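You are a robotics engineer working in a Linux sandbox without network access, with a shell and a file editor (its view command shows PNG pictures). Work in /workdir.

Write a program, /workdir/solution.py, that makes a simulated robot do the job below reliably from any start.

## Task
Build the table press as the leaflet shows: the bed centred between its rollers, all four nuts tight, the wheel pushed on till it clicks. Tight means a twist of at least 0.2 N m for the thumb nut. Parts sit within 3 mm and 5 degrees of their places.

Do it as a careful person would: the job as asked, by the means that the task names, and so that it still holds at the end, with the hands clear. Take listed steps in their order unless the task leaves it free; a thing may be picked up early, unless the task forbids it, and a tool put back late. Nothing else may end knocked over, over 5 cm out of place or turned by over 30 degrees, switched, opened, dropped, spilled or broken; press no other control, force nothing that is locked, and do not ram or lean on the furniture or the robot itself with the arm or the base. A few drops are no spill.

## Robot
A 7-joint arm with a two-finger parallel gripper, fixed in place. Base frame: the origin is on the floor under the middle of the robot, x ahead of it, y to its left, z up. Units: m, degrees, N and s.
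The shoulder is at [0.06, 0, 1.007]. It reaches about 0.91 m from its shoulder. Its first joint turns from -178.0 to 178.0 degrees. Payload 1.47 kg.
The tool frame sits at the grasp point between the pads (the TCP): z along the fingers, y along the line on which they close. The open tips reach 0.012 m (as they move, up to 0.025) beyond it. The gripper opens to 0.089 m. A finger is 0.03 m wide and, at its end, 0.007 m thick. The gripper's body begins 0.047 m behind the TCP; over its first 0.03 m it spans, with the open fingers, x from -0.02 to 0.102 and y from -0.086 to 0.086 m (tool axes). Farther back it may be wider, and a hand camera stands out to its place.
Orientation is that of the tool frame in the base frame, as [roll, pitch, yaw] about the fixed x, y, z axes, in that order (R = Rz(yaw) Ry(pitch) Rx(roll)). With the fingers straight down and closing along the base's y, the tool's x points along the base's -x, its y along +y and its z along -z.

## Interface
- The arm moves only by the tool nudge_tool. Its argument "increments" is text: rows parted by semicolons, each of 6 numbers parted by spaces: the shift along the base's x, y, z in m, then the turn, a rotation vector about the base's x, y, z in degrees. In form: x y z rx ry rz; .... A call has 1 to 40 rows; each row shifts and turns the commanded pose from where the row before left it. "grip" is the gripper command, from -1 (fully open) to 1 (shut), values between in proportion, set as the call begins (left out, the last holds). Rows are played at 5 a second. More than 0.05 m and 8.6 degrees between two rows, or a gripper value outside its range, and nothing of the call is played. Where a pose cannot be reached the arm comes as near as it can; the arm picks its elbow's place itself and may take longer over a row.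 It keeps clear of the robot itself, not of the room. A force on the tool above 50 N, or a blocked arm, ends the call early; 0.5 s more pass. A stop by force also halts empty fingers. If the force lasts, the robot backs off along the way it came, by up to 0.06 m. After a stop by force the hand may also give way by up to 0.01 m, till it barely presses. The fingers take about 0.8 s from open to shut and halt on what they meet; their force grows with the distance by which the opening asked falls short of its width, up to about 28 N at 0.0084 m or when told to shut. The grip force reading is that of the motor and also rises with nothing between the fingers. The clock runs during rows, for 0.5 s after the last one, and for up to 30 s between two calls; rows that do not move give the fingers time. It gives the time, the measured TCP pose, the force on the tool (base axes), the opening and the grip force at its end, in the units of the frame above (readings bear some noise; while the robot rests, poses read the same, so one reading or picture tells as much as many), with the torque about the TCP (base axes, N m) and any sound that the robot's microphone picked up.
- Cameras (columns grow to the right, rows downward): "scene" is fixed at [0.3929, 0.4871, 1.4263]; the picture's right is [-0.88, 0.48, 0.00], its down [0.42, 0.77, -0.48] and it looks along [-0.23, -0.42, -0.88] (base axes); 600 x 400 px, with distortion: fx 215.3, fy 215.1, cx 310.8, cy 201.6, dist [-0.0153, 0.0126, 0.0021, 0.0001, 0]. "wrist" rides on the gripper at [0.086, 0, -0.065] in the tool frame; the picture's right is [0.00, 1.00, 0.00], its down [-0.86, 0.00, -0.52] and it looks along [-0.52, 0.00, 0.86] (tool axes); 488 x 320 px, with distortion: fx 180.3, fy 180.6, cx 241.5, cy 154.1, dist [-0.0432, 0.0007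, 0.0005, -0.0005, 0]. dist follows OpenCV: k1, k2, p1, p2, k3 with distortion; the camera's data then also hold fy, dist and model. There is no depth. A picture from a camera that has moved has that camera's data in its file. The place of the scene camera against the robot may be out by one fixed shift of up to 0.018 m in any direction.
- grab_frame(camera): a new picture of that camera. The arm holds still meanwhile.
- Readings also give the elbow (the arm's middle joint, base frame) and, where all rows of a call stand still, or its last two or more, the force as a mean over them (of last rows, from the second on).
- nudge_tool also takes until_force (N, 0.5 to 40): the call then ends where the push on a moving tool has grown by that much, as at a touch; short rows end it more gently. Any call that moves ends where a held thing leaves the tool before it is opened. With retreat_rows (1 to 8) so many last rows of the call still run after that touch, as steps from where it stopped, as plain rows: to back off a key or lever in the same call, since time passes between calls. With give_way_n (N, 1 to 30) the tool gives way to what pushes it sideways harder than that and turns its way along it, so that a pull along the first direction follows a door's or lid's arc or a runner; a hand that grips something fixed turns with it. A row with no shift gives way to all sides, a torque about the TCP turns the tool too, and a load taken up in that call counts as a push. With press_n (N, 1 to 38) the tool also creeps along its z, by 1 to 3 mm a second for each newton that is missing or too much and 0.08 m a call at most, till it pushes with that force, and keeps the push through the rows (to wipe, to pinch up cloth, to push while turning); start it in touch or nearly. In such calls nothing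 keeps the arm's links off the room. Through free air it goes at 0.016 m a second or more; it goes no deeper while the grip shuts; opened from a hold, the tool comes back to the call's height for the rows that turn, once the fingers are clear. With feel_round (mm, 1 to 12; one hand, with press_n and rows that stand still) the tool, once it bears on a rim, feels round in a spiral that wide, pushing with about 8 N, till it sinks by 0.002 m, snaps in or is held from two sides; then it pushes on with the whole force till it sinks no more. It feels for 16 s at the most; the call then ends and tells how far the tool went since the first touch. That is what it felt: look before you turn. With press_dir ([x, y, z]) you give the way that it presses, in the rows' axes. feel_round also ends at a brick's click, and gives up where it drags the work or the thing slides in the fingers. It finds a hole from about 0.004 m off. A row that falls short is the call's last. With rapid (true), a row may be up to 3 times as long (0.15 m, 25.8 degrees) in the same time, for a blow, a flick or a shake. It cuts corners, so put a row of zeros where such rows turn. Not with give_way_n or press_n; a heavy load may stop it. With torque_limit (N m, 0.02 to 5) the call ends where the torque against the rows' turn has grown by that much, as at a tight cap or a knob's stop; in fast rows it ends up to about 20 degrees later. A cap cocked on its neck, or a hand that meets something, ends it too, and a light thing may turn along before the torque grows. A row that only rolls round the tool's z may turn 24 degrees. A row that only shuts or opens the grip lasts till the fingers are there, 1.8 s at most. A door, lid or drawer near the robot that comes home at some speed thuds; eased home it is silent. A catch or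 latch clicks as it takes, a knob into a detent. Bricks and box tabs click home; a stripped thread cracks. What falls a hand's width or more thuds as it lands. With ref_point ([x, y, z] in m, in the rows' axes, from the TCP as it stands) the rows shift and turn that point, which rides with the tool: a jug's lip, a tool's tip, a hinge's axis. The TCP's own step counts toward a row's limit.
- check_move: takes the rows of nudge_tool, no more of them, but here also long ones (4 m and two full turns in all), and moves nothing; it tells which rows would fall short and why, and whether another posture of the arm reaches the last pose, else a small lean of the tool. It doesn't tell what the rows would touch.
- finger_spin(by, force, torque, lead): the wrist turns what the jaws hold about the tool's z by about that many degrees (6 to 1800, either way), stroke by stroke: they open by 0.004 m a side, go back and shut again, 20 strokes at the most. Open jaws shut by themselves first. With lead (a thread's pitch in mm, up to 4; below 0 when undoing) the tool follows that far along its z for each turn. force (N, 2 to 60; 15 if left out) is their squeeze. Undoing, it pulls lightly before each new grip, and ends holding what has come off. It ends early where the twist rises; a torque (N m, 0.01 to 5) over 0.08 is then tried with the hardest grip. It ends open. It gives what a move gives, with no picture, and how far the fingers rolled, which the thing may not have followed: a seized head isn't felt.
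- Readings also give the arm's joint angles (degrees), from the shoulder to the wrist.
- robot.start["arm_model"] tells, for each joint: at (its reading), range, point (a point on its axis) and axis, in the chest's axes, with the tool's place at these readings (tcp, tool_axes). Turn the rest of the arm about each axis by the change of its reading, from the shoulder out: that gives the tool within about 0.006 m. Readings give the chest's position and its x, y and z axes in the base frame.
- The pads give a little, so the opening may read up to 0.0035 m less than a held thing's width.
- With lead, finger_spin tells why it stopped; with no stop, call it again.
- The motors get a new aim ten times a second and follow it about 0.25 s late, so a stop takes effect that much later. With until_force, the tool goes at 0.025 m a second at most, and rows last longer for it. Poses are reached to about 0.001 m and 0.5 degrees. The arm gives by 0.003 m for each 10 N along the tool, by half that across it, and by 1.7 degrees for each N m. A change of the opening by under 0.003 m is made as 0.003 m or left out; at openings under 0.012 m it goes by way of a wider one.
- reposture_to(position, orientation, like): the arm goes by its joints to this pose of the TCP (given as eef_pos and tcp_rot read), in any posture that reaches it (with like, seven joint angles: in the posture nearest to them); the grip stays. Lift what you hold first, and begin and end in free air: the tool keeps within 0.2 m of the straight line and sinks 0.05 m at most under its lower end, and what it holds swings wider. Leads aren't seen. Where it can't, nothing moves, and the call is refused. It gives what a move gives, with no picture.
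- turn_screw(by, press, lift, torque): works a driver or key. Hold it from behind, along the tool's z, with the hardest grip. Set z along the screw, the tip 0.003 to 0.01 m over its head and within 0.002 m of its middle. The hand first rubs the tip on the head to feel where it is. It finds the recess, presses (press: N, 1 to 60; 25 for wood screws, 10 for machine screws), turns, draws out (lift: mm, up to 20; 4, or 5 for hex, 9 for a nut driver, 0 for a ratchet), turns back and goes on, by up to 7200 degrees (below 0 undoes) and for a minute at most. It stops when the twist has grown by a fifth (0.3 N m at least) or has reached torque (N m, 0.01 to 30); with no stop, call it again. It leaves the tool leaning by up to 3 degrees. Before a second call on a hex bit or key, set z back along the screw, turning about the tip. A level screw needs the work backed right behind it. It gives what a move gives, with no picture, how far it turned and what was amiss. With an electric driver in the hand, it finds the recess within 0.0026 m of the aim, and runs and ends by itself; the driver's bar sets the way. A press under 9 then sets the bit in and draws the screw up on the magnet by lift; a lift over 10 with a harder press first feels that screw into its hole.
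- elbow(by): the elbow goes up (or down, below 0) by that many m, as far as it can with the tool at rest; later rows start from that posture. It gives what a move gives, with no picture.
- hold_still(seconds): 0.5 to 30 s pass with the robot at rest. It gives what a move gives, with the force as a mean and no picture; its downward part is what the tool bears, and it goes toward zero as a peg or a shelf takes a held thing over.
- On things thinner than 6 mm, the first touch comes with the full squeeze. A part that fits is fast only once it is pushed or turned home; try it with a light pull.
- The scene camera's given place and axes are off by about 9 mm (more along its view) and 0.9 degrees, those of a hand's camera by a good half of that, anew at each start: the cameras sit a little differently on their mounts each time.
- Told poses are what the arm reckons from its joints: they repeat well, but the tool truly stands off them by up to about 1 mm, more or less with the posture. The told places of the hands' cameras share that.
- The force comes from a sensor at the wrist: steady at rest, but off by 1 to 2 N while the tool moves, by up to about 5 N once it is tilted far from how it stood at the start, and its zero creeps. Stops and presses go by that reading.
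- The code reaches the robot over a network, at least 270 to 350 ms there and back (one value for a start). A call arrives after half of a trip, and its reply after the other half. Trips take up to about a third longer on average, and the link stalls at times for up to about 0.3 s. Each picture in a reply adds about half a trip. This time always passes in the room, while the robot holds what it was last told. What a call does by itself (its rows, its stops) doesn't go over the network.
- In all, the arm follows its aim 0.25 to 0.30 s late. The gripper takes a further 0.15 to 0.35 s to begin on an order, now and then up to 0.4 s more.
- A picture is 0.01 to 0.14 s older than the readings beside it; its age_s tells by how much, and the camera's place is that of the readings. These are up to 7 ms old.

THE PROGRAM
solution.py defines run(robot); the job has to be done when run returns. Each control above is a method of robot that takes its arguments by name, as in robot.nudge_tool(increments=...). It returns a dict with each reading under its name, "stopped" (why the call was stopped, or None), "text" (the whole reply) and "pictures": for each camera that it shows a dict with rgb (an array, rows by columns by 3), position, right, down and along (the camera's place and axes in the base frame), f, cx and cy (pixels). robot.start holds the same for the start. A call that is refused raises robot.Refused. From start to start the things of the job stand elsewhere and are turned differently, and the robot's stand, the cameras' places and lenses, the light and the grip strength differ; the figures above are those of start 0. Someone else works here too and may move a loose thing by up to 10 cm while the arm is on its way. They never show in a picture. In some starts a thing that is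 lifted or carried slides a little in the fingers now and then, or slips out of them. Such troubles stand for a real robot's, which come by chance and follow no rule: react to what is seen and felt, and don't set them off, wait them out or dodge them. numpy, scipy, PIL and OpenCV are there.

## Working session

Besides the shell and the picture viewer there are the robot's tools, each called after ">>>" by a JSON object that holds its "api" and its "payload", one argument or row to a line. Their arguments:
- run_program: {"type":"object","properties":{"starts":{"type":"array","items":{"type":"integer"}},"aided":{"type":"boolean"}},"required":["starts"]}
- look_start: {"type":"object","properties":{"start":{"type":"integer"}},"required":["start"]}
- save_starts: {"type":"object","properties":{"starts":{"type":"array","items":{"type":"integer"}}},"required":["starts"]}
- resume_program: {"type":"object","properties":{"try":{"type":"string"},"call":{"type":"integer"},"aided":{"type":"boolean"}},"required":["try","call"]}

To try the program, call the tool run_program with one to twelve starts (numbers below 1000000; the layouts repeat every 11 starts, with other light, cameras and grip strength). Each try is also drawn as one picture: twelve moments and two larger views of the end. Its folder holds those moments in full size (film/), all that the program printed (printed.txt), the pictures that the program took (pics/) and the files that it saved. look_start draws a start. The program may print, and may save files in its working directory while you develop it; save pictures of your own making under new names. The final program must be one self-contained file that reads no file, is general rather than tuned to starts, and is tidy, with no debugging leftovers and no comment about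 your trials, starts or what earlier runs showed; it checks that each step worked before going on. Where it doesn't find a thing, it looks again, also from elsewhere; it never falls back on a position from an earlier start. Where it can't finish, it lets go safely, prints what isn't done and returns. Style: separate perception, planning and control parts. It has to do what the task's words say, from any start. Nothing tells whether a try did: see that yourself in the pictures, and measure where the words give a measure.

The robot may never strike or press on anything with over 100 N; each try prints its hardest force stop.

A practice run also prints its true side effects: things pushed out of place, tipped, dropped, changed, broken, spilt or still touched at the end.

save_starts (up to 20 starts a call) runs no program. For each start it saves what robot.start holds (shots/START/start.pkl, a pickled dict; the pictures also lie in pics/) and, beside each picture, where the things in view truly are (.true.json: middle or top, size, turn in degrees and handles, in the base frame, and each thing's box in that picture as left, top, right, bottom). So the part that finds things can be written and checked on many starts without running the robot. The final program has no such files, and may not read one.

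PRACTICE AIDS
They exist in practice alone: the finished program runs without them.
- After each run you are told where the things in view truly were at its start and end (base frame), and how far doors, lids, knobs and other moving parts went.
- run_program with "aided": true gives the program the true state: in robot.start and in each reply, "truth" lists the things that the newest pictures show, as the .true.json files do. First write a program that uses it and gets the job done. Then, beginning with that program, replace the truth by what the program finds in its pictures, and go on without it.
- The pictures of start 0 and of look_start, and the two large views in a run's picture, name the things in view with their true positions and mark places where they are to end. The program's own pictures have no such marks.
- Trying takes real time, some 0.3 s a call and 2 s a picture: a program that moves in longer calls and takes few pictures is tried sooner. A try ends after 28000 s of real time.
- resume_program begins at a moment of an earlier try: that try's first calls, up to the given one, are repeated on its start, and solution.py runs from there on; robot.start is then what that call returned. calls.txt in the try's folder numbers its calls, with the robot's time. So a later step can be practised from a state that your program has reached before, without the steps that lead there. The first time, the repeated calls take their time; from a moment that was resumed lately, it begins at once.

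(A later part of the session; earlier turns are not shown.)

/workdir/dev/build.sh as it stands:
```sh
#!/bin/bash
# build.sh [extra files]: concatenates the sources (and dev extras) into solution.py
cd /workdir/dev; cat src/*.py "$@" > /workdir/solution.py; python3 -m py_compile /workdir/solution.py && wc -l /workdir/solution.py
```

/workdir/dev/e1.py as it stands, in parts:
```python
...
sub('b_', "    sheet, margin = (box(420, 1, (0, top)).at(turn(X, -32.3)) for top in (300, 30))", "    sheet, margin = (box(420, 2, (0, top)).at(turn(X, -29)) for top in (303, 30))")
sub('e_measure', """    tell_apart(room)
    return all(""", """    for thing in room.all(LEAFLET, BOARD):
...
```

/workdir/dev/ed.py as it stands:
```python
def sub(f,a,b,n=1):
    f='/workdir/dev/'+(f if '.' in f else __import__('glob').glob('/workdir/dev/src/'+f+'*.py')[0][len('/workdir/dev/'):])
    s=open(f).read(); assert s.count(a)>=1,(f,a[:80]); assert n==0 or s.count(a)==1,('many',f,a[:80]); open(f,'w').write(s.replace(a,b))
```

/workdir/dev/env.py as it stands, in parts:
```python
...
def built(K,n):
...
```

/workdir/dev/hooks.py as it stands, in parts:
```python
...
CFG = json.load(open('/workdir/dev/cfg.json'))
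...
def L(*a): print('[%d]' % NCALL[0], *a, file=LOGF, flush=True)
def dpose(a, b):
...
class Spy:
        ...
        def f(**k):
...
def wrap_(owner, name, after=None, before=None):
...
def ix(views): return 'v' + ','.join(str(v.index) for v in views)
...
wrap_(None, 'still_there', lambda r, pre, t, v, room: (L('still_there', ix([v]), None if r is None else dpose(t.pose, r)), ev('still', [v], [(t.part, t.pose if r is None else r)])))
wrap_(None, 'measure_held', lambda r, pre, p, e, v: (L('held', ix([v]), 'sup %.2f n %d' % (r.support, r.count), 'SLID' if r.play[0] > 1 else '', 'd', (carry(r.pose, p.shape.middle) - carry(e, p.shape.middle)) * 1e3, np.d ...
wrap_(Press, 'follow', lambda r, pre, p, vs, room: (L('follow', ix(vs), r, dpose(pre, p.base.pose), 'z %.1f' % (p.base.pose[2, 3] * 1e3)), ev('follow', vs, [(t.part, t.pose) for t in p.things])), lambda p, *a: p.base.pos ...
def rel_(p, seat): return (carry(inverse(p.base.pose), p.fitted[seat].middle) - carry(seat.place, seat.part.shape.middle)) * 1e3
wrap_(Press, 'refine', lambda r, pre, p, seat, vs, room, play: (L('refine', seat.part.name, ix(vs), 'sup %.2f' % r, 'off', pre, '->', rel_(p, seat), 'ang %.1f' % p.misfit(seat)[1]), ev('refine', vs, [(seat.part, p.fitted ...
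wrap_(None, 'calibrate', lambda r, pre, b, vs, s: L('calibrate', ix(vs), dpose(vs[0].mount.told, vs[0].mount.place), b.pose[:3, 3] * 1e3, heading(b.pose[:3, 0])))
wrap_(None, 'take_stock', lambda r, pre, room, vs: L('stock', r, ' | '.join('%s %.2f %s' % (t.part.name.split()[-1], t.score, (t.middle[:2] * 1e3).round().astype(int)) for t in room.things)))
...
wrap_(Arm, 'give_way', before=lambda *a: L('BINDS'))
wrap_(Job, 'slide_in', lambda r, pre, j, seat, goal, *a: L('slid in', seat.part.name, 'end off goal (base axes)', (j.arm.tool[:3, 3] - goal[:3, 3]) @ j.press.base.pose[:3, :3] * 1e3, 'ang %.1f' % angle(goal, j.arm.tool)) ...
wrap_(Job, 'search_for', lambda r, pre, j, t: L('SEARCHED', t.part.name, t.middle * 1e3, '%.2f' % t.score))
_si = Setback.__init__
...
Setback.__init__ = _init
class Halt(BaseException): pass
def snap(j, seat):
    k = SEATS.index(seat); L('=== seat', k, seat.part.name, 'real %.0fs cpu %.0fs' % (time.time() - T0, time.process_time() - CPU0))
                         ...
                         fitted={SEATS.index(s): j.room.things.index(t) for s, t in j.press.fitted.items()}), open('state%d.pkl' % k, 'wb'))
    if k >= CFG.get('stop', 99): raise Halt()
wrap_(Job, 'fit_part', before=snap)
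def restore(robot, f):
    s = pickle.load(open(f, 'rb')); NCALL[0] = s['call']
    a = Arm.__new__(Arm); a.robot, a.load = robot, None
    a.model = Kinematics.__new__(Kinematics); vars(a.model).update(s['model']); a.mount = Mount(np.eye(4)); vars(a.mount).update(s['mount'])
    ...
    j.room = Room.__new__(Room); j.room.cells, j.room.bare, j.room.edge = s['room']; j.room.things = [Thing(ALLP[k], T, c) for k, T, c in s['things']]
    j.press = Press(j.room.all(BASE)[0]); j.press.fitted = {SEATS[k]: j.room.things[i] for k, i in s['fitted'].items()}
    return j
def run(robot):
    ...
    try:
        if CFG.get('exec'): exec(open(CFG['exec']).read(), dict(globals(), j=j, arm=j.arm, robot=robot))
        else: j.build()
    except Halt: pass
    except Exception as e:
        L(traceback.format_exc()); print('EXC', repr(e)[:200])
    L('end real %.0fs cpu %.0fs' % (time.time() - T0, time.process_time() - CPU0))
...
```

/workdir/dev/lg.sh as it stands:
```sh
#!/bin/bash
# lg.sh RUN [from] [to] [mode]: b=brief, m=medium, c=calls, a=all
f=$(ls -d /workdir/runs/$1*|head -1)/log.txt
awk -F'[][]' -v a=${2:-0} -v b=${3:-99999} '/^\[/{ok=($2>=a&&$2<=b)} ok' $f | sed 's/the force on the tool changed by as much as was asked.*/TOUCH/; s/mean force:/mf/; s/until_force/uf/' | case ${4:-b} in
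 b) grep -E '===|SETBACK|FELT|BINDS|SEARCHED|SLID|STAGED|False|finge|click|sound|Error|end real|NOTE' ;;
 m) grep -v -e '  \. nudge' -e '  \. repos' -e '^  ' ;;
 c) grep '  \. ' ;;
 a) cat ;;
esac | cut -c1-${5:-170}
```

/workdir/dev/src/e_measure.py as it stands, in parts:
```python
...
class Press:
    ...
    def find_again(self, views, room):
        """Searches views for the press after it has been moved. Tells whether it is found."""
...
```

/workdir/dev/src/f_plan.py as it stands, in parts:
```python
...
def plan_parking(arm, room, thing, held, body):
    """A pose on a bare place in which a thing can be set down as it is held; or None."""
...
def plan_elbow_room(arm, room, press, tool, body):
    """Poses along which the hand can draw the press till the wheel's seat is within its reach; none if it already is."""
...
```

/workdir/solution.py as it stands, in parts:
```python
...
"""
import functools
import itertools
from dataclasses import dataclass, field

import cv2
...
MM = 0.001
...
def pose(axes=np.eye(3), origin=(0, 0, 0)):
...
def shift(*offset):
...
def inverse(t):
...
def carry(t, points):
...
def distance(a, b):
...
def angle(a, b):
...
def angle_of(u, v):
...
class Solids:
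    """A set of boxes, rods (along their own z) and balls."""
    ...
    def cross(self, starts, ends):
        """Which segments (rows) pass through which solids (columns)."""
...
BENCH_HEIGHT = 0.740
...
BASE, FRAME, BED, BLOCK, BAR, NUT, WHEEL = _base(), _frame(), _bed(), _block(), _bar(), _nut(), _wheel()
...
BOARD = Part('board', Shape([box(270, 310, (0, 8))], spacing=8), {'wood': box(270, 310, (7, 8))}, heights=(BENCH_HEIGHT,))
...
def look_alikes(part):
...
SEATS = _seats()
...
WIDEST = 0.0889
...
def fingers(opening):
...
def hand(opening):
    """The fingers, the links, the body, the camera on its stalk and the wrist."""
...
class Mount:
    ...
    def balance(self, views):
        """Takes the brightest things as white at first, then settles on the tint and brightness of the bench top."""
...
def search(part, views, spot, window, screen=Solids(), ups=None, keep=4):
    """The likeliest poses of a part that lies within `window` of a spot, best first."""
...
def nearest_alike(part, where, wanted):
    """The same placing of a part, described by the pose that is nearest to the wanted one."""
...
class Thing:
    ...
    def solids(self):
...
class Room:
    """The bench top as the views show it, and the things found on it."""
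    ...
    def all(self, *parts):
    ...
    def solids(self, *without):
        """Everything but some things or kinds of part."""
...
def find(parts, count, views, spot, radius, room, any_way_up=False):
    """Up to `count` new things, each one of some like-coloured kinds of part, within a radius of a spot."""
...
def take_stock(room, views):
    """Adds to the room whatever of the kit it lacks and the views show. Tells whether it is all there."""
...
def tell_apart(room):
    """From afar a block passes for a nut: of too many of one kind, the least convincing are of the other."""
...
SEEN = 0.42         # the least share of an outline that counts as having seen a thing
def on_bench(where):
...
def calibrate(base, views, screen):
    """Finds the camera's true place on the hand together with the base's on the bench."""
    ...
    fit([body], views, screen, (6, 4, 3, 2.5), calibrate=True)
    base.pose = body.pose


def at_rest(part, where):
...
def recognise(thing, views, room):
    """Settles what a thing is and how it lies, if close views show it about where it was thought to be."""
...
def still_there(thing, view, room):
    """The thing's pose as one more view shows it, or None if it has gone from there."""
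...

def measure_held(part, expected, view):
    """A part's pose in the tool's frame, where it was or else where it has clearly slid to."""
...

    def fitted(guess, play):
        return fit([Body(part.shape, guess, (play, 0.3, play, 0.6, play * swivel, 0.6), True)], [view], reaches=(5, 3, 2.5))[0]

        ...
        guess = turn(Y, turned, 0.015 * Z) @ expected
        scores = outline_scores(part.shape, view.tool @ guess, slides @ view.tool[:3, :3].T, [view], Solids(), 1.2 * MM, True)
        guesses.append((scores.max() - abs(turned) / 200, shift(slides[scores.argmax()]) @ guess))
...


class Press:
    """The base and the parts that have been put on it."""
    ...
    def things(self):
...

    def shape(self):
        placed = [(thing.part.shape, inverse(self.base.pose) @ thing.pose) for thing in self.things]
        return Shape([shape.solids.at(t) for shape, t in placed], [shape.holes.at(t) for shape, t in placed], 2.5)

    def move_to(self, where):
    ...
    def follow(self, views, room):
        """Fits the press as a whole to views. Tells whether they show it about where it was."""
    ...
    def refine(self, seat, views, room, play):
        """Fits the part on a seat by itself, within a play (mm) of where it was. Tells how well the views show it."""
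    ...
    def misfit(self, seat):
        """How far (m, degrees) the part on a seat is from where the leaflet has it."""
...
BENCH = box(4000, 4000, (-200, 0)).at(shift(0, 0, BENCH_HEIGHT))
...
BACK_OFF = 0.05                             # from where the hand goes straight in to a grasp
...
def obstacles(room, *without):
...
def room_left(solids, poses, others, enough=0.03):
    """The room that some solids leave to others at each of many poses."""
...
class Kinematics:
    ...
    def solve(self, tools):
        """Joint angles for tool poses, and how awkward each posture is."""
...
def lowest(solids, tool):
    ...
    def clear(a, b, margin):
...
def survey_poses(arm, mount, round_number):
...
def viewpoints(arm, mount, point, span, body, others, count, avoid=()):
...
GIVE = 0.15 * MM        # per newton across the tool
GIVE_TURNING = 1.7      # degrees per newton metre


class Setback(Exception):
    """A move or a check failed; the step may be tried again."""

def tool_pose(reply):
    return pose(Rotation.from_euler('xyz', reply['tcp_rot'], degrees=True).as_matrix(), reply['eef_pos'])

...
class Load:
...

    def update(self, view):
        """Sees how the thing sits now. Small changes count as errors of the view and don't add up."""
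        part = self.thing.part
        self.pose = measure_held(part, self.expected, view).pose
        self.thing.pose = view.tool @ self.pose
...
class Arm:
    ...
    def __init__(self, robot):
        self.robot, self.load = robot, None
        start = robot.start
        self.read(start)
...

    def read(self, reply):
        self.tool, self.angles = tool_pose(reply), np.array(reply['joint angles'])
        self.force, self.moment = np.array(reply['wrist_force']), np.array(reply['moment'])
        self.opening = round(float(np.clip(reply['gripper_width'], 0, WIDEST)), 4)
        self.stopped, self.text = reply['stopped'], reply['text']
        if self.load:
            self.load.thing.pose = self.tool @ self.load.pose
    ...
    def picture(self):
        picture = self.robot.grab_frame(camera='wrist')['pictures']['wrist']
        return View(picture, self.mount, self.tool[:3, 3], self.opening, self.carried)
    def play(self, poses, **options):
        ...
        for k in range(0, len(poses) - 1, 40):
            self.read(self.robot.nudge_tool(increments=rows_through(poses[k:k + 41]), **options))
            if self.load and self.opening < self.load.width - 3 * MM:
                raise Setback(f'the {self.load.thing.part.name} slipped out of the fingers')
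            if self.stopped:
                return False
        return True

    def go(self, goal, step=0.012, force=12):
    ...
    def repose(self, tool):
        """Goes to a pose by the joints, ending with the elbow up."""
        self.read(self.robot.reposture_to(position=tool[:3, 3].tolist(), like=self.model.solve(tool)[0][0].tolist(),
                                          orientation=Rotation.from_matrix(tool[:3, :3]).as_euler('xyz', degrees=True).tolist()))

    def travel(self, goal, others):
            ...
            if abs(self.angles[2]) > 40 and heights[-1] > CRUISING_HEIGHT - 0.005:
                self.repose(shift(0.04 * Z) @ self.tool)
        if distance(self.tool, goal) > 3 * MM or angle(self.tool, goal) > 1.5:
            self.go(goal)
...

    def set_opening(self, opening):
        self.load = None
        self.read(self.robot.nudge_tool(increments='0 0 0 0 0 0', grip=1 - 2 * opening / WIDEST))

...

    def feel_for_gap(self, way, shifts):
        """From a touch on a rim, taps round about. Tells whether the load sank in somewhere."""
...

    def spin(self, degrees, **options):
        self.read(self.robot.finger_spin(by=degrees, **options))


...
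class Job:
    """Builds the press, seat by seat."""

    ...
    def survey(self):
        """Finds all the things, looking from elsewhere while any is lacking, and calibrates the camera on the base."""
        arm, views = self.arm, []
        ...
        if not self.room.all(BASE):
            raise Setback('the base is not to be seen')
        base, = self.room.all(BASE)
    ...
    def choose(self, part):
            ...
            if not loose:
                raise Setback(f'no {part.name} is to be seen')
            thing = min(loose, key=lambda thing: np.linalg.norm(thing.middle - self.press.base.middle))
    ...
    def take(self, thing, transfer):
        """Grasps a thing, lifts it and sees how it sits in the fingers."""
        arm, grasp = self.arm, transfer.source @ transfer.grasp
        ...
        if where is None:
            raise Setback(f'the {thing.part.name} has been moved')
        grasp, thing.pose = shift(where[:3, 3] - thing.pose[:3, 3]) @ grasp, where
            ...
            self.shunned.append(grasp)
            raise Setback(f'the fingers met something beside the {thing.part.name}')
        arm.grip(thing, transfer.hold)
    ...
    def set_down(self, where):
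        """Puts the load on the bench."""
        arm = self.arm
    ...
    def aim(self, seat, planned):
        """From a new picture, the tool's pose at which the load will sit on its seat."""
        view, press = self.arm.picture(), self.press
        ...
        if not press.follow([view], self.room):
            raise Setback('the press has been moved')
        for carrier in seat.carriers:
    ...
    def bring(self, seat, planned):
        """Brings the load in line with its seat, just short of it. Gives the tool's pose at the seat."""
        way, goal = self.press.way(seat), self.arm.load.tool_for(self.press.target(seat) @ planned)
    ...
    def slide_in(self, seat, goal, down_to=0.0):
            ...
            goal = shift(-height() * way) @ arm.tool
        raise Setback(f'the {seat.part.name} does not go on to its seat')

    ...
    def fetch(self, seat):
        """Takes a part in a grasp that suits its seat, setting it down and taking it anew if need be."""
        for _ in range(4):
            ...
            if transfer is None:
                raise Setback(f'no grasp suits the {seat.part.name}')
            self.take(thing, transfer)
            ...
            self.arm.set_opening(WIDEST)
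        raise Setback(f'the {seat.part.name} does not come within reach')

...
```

```bash
cd /workdir/dev; cat > e2.py <<'E'
from ed import sub
sub('g_', '''    def read(self, reply):
        self.tool,''', '''    def call(self, control, **arguments):
        try:
            return getattr(self.robot, control)(**arguments)
        except self.robot.Refused as refusal:
            raise Setback(f'the robot refused a move ({refusal})') from None

    def read(self, reply):
        self.tool,''')
sub('g_', "        self.robot, self.load = robot, None\n", "        self.robot, self.load, self.clicked = robot, None, False\n")
sub('g_', """        self.stopped, self.text = reply['stopped'], reply['text']
""", """        self.stopped = reply['stopped']
        self.clicked |= bool(re.search(r'heard:.*(snap|click)', reply['text']))
""")
sub('a_', "import itertools\n", "import itertools\nimport re\n")
sub('a_', "import functools\n", "import collections\nimport contextlib\nimport functools\n")
sub('g_', "self.robot.grab_frame(camera='wrist')", "self.call('grab_frame', camera='wrist')")
sub('g_', '''            self.read(self.robot.nudge_tool(increments=rows_through(poses[k:k + 41]), **options))
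            if self.load and self.opening < self.load.width - 3 * MM:
                raise Setback(f'the {self.load.thing.part.name} slipped out of the fingers')
            if self.stopped:
                return False
        return True
''', '''            self.read(self.call('nudge_tool', increments=rows_through(poses[k:k + 41]), **options))
            if self.load and self.opening < self.load.width - 3 * MM:
                self.lose_hold()
            if self.stopped:
                return False
        return True

    def lose_hold(self):
        """The fingers have closed further: either the load is gone, or they have it by a thinner place."""
        load, self.load = self.load, None
        self.rest()
        if self.opening < 3 * MM:
            raise Slip(load.thing)
        load.width, self.load = self.opening, load
        raise Setback(f'the {load.thing.part.name} has shifted in the fingers')
''')
sub('g_', '''def tool_pose(reply):''', '''class Slip(Setback):
    """A thing has fallen out of the fingers."""

    def __init__(self, thing):
        super().__init__(f'the {thing.part.name} slipped out of the fingers')
        self.thing = thing


def tool_pose(reply):''')
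sub('g_', '''        self.read(self.robot.reposture_to(position=tool[:3, 3].tolist(), like=self.model.solve(tool)[0][0].tolist(),
                                          orientation=Rotation.from_matrix(tool[:3, :3]).as_euler('xyz', degrees=True).tolist()))
''', '''        self.read(self.call('reposture_to', position=tool[:3, 3].tolist(), like=self.model.solve(tool)[0][0].tolist(),
                            orientation=Rotation.from_matrix(tool[:3, :3]).as_euler('xyz', degrees=True).tolist()))
''')
sub('g_', "                self.repose(shift(0.04 * Z) @ self.tool)\n", "                with contextlib.suppress(Setback):\n                    self.repose(shift(0.04 * Z) @ self.tool)\n")
sub('g_', "self.robot.nudge_tool(increments='0 0 0 0 0 0', grip", "self.call('nudge_tool', increments='0 0 0 0 0 0', grip")
sub('g_', '''    def spin(self, degrees, **options):
        self.read(self.robot.finger_spin(by=degrees, **options))
''', '''    def spin(self, degrees):
        """Turns the nut between the fingers, following it along its thread. Tells whether it came tight."""
        self.load = None
        self.read(self.call('finger_spin', by=degrees, force=15, torque=TIGHT, lead=LEAD * np.sign(degrees)))
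        return 'torque' in (self.stopped or '')
''')
sub('g_', '''GIVE_TURNING = 1.7      # degrees per newton metre
''', '''GIVE_TURNING = 1.7      # degrees per newton metre
TIGHT = 0.35            # N m, with a margin over what the leaflet asks
LEAD = 1.6              # mm by which the hand sinks for each turn of a nut
''')
sub('g_', '''    def update(self, view):''', '''    def update(self, view, screen=Solids()):''')
sub('g_', "measure_held(part, self.expected, view).pose", "measure_held(part, self.expected, view, screen).pose")
sub('e_measure', "def measure_held(part, expected, view):", "def measure_held(part, expected, view, screen):")
sub('e_measure', "True)], [view], reaches=(5, 3, 2.5))[0]", "True)], [view], screen, (5, 3, 2.5))[0]")
sub('e_measure', "[view], Solids(), 1.2 * MM, True)", "[view], screen, 1.2 * MM, True)")
sub('hooks.py', "lambda r, pre, p, e, v: (L('held'", "lambda r, pre, p, e, v, scr: (L('held'")
E
python3 e2.py
cat > src/h_job.py <<'E'


# =============================================================================
# 5. The job
# =============================================================================

TRIES = 7
ON_SEAT = (2.6 * MM, 4.5)       # how far a part may be seen off its seat, in metres and degrees


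class Job:
    """Builds the press, seat by seat."""

    def __init__(self, robot):
        self.arm = Arm(robot)
        self.room = self.press = None
        self.done = []                          # the seats whose parts have been checked
        self.shunned = []                       # tool poses at which a grasp came to nothing
        self.picked = collections.Counter()     # how often each thing has been tried

    # ---- looking ----

    def travel(self, goal):
        held = self.arm.load and self.arm.load.thing
        self.arm.travel(goal, obstacles(self.room, held) if self.room else BENCH)

    def pictures_from(self, tools):
        """Views, with the fingers out of the way, from as many of some tool poses as the arm gets to."""
        views = []
        for tool in tools:
            with contextlib.suppress(Setback):
                self.travel(tool)
                if self.arm.opening < WIDEST - 5 * MM:
                    self.arm.set_opening(WIDEST)
                views.append(self.arm.picture())
        if not views:
            raise Setback('no viewpoint is within reach')
        return views

    def look_at(self, point, span, count):
        arm = self.arm
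        tools = viewpoints(arm.model, arm.mount, point, span, hand(WIDEST) + fingers(arm.opening), obstacles(self.room), count)
        if len(tools) > 1 and angle(arm.tool, tools[-1]) < angle(arm.tool, tools[0]):
            tools.reverse()
        return self.pictures_from(tools)

    def survey(self):
        """Finds all the things, looking from elsewhere while any is lacking, and calibrates the camera on the base."""
        arm, views = self.arm, []
        for sweep in range(3):
            tools = survey_poses(arm.model, arm.mount, sweep)
            if not views:
                arm.repose(tools[0])
            views += self.pictures_from(tools)
            arm.mount.balance(views)
            self.room = Room(views)
            if take_stock(self.room, views):
                break
        if not self.room.all(BASE):
            raise Setback('the base is not to be seen')
        self.press = Press(self.room.all(BASE)[0])
        self.view_press(self.press.base.middle, 0.24, 2)
        base = self.press.base
        calibrate(base, self.look_at(base.middle - 0.03 * Z, 0.2, 6), self.room.solids(base, BOARD))

    def view_press(self, point, span, count):
        """Views of a point on the press. They settle where the press stands, even if it has been moved."""
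        press, own = self.press, carry(inverse(self.press.base.pose), point)
        for _ in range(3):
            views = self.look_at(carry(press.base.pose, own), span, count)
            if press.follow(views, self.room):
                return views
            press.find_again(self.look_at(press.base.middle, 0.3, 3), self.room)
        raise Setback('the press is not to be found')

    def confirm(self, thing):
        """Measures a loose thing from close by, or forgets it if it isn't there."""
        views = self.look_at(thing.middle, 0.09 + 1.2 * thing.part.shape.radius, 3)
        if not recognise(thing, views, self.room):
            self.room.things.remove(thing)
            return False
        tell_apart(self.room)
        return True

    def search_for(self, part, spot):
        """Finds a part that has been moved or has fallen, round a spot and then all over the bench."""
        arm, room, spot = self.arm, self.room, np.r_[spot[:2], BENCH_HEIGHT]
        views, refuted = [], []
        for sweep, radius in enumerate((0.16, 0.45, 1.2, 1.2)):
            views += self.pictures_from(survey_poses(arm.model, arm.mount, sweep - 1)) if sweep else self.look_at(spot, 0.28, 4)
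            for thing in find(look_alikes(part), 2, views, spot, radius, room, any_way_up=True):
                if all(np.linalg.norm(thing.middle - place) > 0.02 for place in refuted):
                    refuted.append(thing.middle)
                    room.things.append(thing)
                    if self.confirm(thing):
                        return
        raise Setback(f'the {part.name} is not to be found')

    def choose(self, part, thing=None):
        """A loose part of a kind, freshly measured: the one given, or else the nearest of those least tried."""
        base = self.press.base
        for _ in range(6):
            loose = [other for other in self.room.all(part) if other not in self.press.things]
            if not loose:
                self.search_for(part, base.middle)
                continue
            if thing not in loose:
                thing = min(loose, key=lambda other: self.picked[other] + np.linalg.norm(other.middle - base.middle))
            if not self.confirm(thing):
                self.search_for(part, thing.middle)
            elif thing.part is part:
                return thing
        raise Setback(f'no {part.name} is to be seen')

    # ---- taking and putting ----

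    def reach_for(self, thing, grasp, width):
        """Brings the open fingers round a thing, after a last look at it."""
        arm = self.arm
        arm.set_opening(opened(width))
        self.travel(grasp @ shift(0, 0, -BACK_OFF))
        where = still_there(thing, arm.picture(), self.room)
        if where is None:
            raise Setback(f'the {thing.part.name} has been moved')
        grasp, thing.pose = shift(where[:3, 3] - thing.pose[:3, 3]) @ grasp, where
        arm.go(grasp @ shift(0, 0, -0.03), force=6)
        if not arm.go(grasp, 2 * MM, 5) and distance(arm.tool, grasp) > 2 * MM:
            self.shunned.append(grasp)
            raise Setback(f'the fingers met something beside the {thing.part.name}')

    def take(self, thing, transfer):
        """Grasps a thing, lifts it and sees how it sits in the fingers."""
        arm, thing.pose = self.arm, transfer.source
        self.reach_for(thing, transfer.source @ transfer.grasp, transfer.hold.width)
        arm.grip(thing, transfer.hold)
        if not arm.go(shift(transfer.lift) @ arm.tool, 4 * MM, 20):
            arm.load = None
            raise Setback(f'the {thing.part.name} is stuck')
        if transfer.hold.exact:
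            self.see_load()

    def see_load(self):
        view = self.arm.picture()
        self.arm.load.update(view, self.room.solids(self.arm.load.thing, BOARD))
        return view

    def let_go(self):
        arm = self.arm
        arm.set_opening(opened(arm.opening + 1 * MM))
        arm.go(arm.tool @ shift(0, 0, -BACK_OFF), 5 * MM)

    def set_down(self, where):
        """Puts the load on the bench."""
        arm = self.arm
        goal = arm.load.tool_for(where)
        self.travel(shift(0.035 * Z) @ goal)
        arm.go(shift(0.018 * Z) @ goal, force=5)
        arm.go(shift(-0.015 * Z) @ goal, 1 * MM, 3)
        self.let_go()

    def park(self):
        """Puts the load on a bare place, to be taken anew."""
        arm, load = self.arm, self.arm.load
        arm.go(shift(taking(load.thing.part, load.thing.pose, obstacles(self.room, load.thing)).way) @ arm.tool, 3 * MM, 20)
        self.see_load()
        where = plan_parking(arm.model, self.room, load.thing, load.pose, hand(opened(load.width)))
        if where is not None:
            self.set_down(where)

    def free_hand(self):
        """Gets the hand empty and clear, whatever it was doing."""
        arm = self.arm
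        with contextlib.suppress(Setback):
            if arm.load:
                self.park()
        with contextlib.suppress(Setback):
            if arm.load:
                arm.go(shift((BENCH_HEIGHT - lowest(arm.body, arm.tool) - 0.01) * Z) @ arm.tool, 2 * MM, 3)
        with contextlib.suppress(Setback):
            self.let_go()

    def fetch(self, seat):
        """Takes a part in a grasp that suits its seat, setting it down and taking it anew if need be."""
        thing = None
        for _ in range(4):
            thing = self.choose(seat.part, thing)
            self.picked[thing] += 1
            target = seating(seat, self.press, obstacles(self.room, thing))
            transfer, final = plan_fetch(self.arm.model, self.room, thing, target, self.shunned)
            if transfer is None:
                self.shunned.clear()
                raise Setback(f'no grasp suits the {seat.part.name}')
            self.take(thing, transfer)
            if final:
                return transfer
            self.set_down(transfer.target)
        raise Setback(f'the {seat.part.name} does not come within reach')

    # ---- seating ----

    def aim(self, seat, planned):
        """From a new picture, the tool's pose at which the load will sit on its seat."""
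        arm, press, view = self.arm, self.press, self.see_load()
        if not press.follow([view], self.room):
            raise Setback('the press has been moved')
        for carrier in seat.carriers:
            press.refine(carrier, [view], self.room, 0.4)
        goal = arm.load.tool_for(press.target(seat) @ planned)
        cramped = room_left(hand(opened(arm.load.width, 2 * MM)), goal, obstacles(self.room, arm.load.thing))[0] < -0.5 * MM
        off_axis = np.linalg.norm(arm.load.pose[:2, 3]) > 1.5 * MM or angle_of(goal[:3, 2], -Z) > 2.5
        if cramped or (seat.part is NUT and off_axis):
            raise Setback(f'the {seat.part.name} has slid in the fingers')
        return goal

    def bring(self, seat, planned):
        """Brings the load in line with its seat, just short of it. Gives the tool's pose at the seat."""
        way, goal = self.press.way(seat), self.arm.load.tool_for(self.press.target(seat) @ planned)
        lead_in = 0.025 * Z if seat.part is not WHEEL else 0.009 * way
        self.travel(shift(seat.entry * way + lead_in) @ goal)
        for height in (0.008, 0.004):
            goal = self.aim(seat, planned)
            self.arm.go(shift((seat.entry + height) * way) @ goal, 2 * MM, 4)
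        return goal

    def slide_in(self, seat, goal, down_to):
        """Slides the load on to its seat, feeling for the gap at a rim and yielding where it binds. Tells if it got there."""
        arm, way = self.arm, self.press.way(seat)

        def height():
            return (arm.tool[:3, 3] - goal[:3, 3]) @ way

        arm.rest()
        free, force, arm.clicked = (arm.force, arm.moment), 3, False
        for _ in range(10):
            stages = [(min(seat.rims) * MM - 5 * MM, 1 * MM), (down_to + 5 * MM, 2 * MM), (down_to - 2 * MM, 1 * MM)]
            for end, step in stages:
                if down_to - 3 * MM < end < height() and not arm.go(shift(end * way) @ goal, step, force):
                    break
            if height() < down_to + 2.4 * MM or (seat.part is WHEEL and arm.clicked):
                return True
            rim = min(seat.rims, key=lambda rim: abs(rim * MM - height()))
            directions = [self.press.base.pose[:3, :3] @ direction for direction in seat.rims[rim]]
            if height() > rim * MM - 3 * MM:
                if not arm.feel_for_gap(way, search_pattern(directions)):
                    break
            else:
                arm.give_way(way, *free)
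                force = min(force + 4, 19)
            goal = shift(-height() * way) @ arm.tool
        return height() < down_to + 7 * MM and seat.part is not NUT

    def place(self, seat, planned):
        """Puts the load on its seat, drawing back and aiming anew if it doesn't go."""
        arm, way = self.arm, self.press.way(seat)
        down_to = {NUT: seat.entry - 1 * MM, WHEEL: 3 * MM}.get(seat.part, 0)
        for _ in range(2):
            goal = self.bring(seat, planned)
            if self.slide_in(seat, goal, down_to):
                return goal
            arm.go(shift((seat.entry + 0.009 - (arm.tool[:3, 3] - goal[:3, 3]) @ way) * way) @ arm.tool, 2 * MM, 20)
        raise Setback(f'the {seat.part.name} does not go on to its seat')

    def make_room(self):
        """Draws the press by the frame in the hand, if the wheel couldn't be put on where it stands."""
        arm, press = self.arm, self.press
        path = plan_elbow_room(arm.model, self.room, press, arm.tool, hand(arm.opening))
        if path:
            held = inverse(press.base.pose) @ arm.tool
            arm.play([where @ held for where in path], until_force=35)
            press.move_to(on_bench(arm.tool @ inverse(held)))
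            arm.relax()

    def click_home(self, seat, goal):
        """Pushes the wheel along its axle, harder each time, till it clicks."""
        arm, way = self.arm, self.press.way(seat)
        for force in (4, 10, 17, 25, 35):
            if not arm.clicked:
                arm.go(shift(-(5 * MM + 2 * GIVE * force) * way) @ goal, 0.8 * MM, force)
        arm.relax()
        if not arm.clicked:
            raise Setback('the wheel does not click')

    def tighten(self, seat):
        """Spins a nut down till it is tight. One that jams on its way is undone a little and spun down again."""
        arm, nut, grasp, jammed = self.arm, self.press.fitted[seat], self.arm.tool, False
        above = grasp[2, 3] - nut.pose[2, 3]
        for _ in range(3):
            if jammed:
                arm.spin(-540)
            tight = any(arm.spin(1800) for _ in range(5))
            nut.pose = self.press.target(seat)
            self.let_go()
            height = self.sound(seat)
            if tight and height < ON_SEAT[0]:
                return
            jammed = tight
            grasp = pose(grasp[:3, :3], nut.pose[:3, 3] + above * Z)
            self.reach_for(nut, grasp, NUT.holds[0].width)
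        raise Setback('the nut does not come tight')

    def sound(self, seat):
        """Looks at the part on a seat, and gives its height over it."""
        thing = self.press.fitted[seat]
        views = self.view_press(thing.middle, 0.12 + seat.part.shape.radius, 2)
        if self.press.sound(seat, views, self.room) < SEEN:
            raise Setback(f'the {seat.part.name} is not to be seen on its seat')
        return self.press.height(seat)

    def fit_part(self, seat):
        """One step of the leaflet, from finding the part to seeing it in its place."""
        arm, press = self.arm, self.press
        transfer = self.fetch(seat)
        thing = arm.load.thing
        goal = self.place(seat, inverse(press.target(seat)) @ transfer.target)
        press.fitted[seat] = thing
        if seat.part is NUT:
            self.tighten(seat)
        else:
            if seat is SEATS[0]:
                self.make_room()
            if seat.part is WHEEL:
                self.click_home(seat, goal)
            self.let_go()
            self.sound(seat)
        off, turned = press.misfit(seat)
        if off > ON_SEAT[0] or turned > ON_SEAT[1]:
            raise Setback(f'the {seat.part.name} sits {off / MM:.1f} mm and {turned:.1f} degrees off its seat')

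    def persist(self, seat):
        """Does a step, and after a setback frees the hand and begins it anew."""
        for attempt in range(TRIES):
            try:
                if attempt:
                    self.view_press(self.press.base.middle, 0.24, 2)
                return self.fit_part(seat)
            except Setback as setback:
                print(f'Setback: {setback}.')
                self.press.fitted.pop(seat, None)
                self.free_hand()
        raise Setback(f'the {seat.part.name} would not go on')

    def build(self):
        if self.press is None:
            self.survey()
        for seat in SEATS[len(self.done):]:
            self.persist(seat)
            self.done.append(seat)


def run(robot):
    job = Job(robot)
    try:
        job.build()
        print('The press is built.')
    except Setback as setback:
        lacking = ', '.join(seat.part.name for seat in SEATS if seat not in job.done)
        print(f'Stopped: {setback}. Not fitted: {lacking}.')
E
cat > e3.py <<'E'
from ed import sub
sub('g_', '''    def feel_for_gap(self''', '''    def relax(self):
        """Takes back a level push, so that nothing springs when the fingers open."""
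        self.rest()
        if np.linalg.norm(self.force[:2]) > 3:
            self.play([shift(GIVE * self.force * [1, 1, 0]) @ self.tool])

    def feel_for_gap(self''')
sub('hooks.py', "lambda r, pre, j, t: L('SEARCHED', t.part.name, t.middle * 1e3, '%.2f' % t.score)", "lambda r, pre, j, p, spot: L('SEARCHED', p.name, spot * 1e3, '->', j.room.things[-1].part.name, j.room.things[-1].middle * 1e3)")
sub('hooks.py', "L('slid in', seat.part.name,", "L('slid in', r, seat.part.name,")
sub('hooks.py', "    j.press = Press(j.room.all(BASE)[0]); j.press.fitted = {SEATS[k]: j.room.things[i] for k, i in s['fitted'].items()}\n", "    j.press = Press(j.room.all(BASE)[0]); j.press.fitted = {SEATS[k]: j.room.things[i] for k, i in s['fitted'].items()}; j.done = list(j.press.fitted)\n")
sub('hooks.py', "a.robot, a.load = robot, None", "a.robot, a.load, a.clicked = robot, None, False")
sub('hooks.py', "wrap_(Job, 'fit_part', before=snap)", """wrap_(Job, 'persist', before=snap)
wrap_(Job, 'fit_part', lambda r, pre, j, seat: L('SEATED', seat.part.name, rel_(j.press, seat).round(1), 'ang %.1f' % j.press.misfit(seat)[1]))
wrap_(None, 'plan_elbow_room', lambda r, pre, a, room, p, *x: r and L('NOTE drag', dpose(p.base.pose, r[-1])))
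wrap_(Press, 'find_again', lambda r, pre, p, vs, room: L('NOTE find_again', r, ix(vs), dpose(pre, p.base.pose)), lambda p, *a: p.base.pose.copy())""")
sub('hooks.py', "    if k >= CFG.get('stop', 99): raise Halt()", "    if k >= CFG.get('stop', 99): raise Halt()\n    if CFG.get('skipnuts') and seat.part is NUT: raise Skip()")
sub('hooks.py', "class Halt(BaseException): pass", "class Halt(BaseException): pass\nclass Skip(BaseException): pass")
sub('hooks.py', "        else: j.build()\n", """        else:
            try: j.build()
            except Skip: j.done = SEATS[:13]; j.build()
            print('BUILT')
""")
sub('hooks.py', "        L(traceback.format_exc()); print", "        L('Error', traceback.format_exc()); print")
E
python3 e3.py; echo '{"skipnuts":1}' > cfg.json; ./build.sh hooks.py; python3 -c "
import ast,sys
import subprocess
print(subprocess.run('python3 -m pyflakes /workdir/solution.py | head',shell=True,capture_output=True,text=True))"; sed -i 's/SLID|STAGED/SLID|SEATED|STAGED/' lg.sh
```

```text
2236 /workdir/solution.py
CompletedProcess(args='python3 -m pyflakes /workdir/solution.py | head', returncode=0, stdout='', stderr='
python3.13: No module named pyflakes\n')
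```

```bash
cd /workdir/dev; cat > e4.py <<'E'
from ed import sub
sub('g_', '''class Slip(Setback):
    """A thing has fallen out of the fingers."""

    def __init__(self, thing):
        super().__init__(f'the {thing.part.name} slipped out of the fingers')
        self.thing = thing


''', '')
sub('g_', "            raise Slip(load.thing)\n", "            self.dropped = load.thing\n            raise Setback(f'the {load.thing.part.name} slipped out of the fingers')\n")
sub('g_', "        self.robot, self.load, self.clicked = robot, None, False\n", "        self.robot, self.load, self.dropped = robot, None, None\n        self.shut = self.clicked = False\n")
sub('g_', """    def set_opening(self, opening):
        self.load = None
""", """    def set_opening(self, opening):
        self.load, self.shut = None, opening == 0
""")
sub('g_', """        self.load = None
        self.read(self.call('finger_spin'""", """        self.load, self.shut = None, False
        self.read(self.call('finger_spin'""")
sub('hooks.py', "a.robot, a.load, a.clicked = robot, None, False", "a.robot, a.load, a.dropped, a.clicked, a.shut = robot, None, None, False, False")
sub('h_', """        arm.set_opening(opened(arm.opening + 1 * MM))
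        arm.go(arm.tool @""", """        if arm.shut:
            arm.set_opening(opened(arm.opening + 1 * MM))
        arm.go(arm.tool @""")
sub('h_', """        if not arm.go(shift(transfer.lift) @ arm.tool, 4 * MM, 20):
            arm.load = None
""", """        if not arm.go(shift(transfer.lift) @ arm.tool, 4 * MM, 20):
            arm.rest()
            arm.load = None
""")
sub('h_', """        \"\"\"A loose part of a kind, freshly measured: the one given, or else the nearest of those least tried.\"\"\"
        base = self.press.base
""", """        \"\"\"A loose part of a kind, freshly measured: the one given, or one that lies on the press, or the least tried.\"\"\"
        base = self.press.base
""")
sub('h_', "                thing = min(loose, key=lambda other: self.picked[other] + np.linalg.norm(other.middle - base.middle))",
 "                thing = min(loose, key=lambda other: (not self.press.bears(other), self.picked[other], distance(other.pose, base.pose)))")
sub('e_measure', "    def shape(self):\n        placed", """    def bears(self, thing):
        return bool((np.abs(carry(inverse(self.base.pose), thing.middle)[:2]) < [0.1, 0.075]).all())

    def shape(self):
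        placed""")
sub('h_', """        arm, way = self.arm, self.press.way(seat)
        down_to = {""", """        down_to = {""")
sub('h_', """            arm.go(shift((seat.entry + 0.009 - (arm.tool[:3, 3] - goal[:3, 3]) @ way) * way) @ arm.tool, 2 * MM, 20)
        raise Setback(f'the {seat.part.name} does not go on to its seat')
""", """            self.draw_back(seat, goal)
        raise Setback(f'the {seat.part.name} does not go on to its seat')

    def draw_back(self, seat, goal):
        arm, way = self.arm, self.press.way(seat)
        arm.go(shift((seat.entry + 0.009 - (arm.tool[:3, 3] - goal[:3, 3]) @ way) * way) @ arm.tool, 2 * MM, 20)
""")
sub('h_', """        if not arm.clicked:
            raise Setback('the wheel""", """        if not arm.clicked:
            self.draw_back(seat, goal)
            raise Setback('the wheel""")
sub('h_', """        off, turned = press.misfit(seat)
        if off > ON_SEAT[0] or turned > ON_SEAT[1]:
            raise Setback(f'the {seat.part.name} sits {off / MM:.1f} mm and {turned:.1f} degrees off its seat')
""", """        self.verify(seat)

    def verify(self, seat):
        off, turned = self.press.misfit(seat)
        if off > ON_SEAT[0] or turned > ON_SEAT[1]:
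            raise Setback(f'the {seat.part.name} sits {off / MM:.1f} mm and {turned:.1f} degrees off its seat')

    def retrieve(self, seat):
        \"\"\"Finds what has fallen out of the fingers. Tells whether it has simply dropped into its place.\"\"\"
        thing, press, self.arm.dropped = self.arm.dropped, self.press, None
        target = press.target(seat)
        if np.linalg.norm(np.cross(thing.pose[:3, 3] - target[:3, 3], press.way(seat))) < 6 * MM:
            press.fitted[seat], thing.pose = thing, nearest_alike(seat.part, target, thing.pose)
            with contextlib.suppress(Setback):
                self.sound(seat)
                if seat.part in (NUT, WHEEL):
                    del press.fitted[seat]
                    return False
                return True
            del press.fitted[seat]
        self.room.things.remove(thing)
        self.search_for(thing.part, thing.middle)
        return False
""")
sub('h_', """                if attempt:
                    self.view_press""", """                if self.arm.dropped and self.retrieve(seat):
                    return self.verify(seat)
                if attempt:
                    self.view_press""")
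sub('e_measure', "    base.pose = body.pose\n", "    base.pose = body.pose\n    return body.support\n")
sub('hooks.py', "L('calibrate', ix(vs),", "L('calibrate', 'sup %.2f' % r, ix(vs),")
E
python3 e4.py; ./build.sh hooks.py; cat > chk.py <<'E'
# poor man's undefined-name check
import ast,builtins,sys,symtable
src=open('/workdir/solution.py').read(); top=symtable.symtable(src,'s','exec'); G={s.get_name() for s in top.get_symbols() if s.is_assigned() or s.is_imported() or s.is_namespace()}|set(dir(builtins)); used=set()
def walk(t):
    for s in t.get_symbols():
        if s.is_referenced() and (s.is_global() or t is top):
            used.add(s.get_name())
            if s.get_name() not in G: print('undefined',s.get_name(),t.get_name())
    for c in t.get_children(): walk(c)
walk(top)
if len(sys.argv)>1:
    print('unused',[s.get_name() for s in top.get_symbols() if s.get_name() not in used])
    T=ast.parse(src); at={n.attr for n in ast.walk(T) if isinstance(n,ast.Attribute)}
    print('unused methods',[f.name for c in T.body if isinstance(c,ast.ClassDef) for f in c.body if isinstance(f,ast.FunctionDef) and f.name not in at and not f.name.startswith('__')])
E
python3 chk.py
```

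```text
2262 /workdir/solution.py
```

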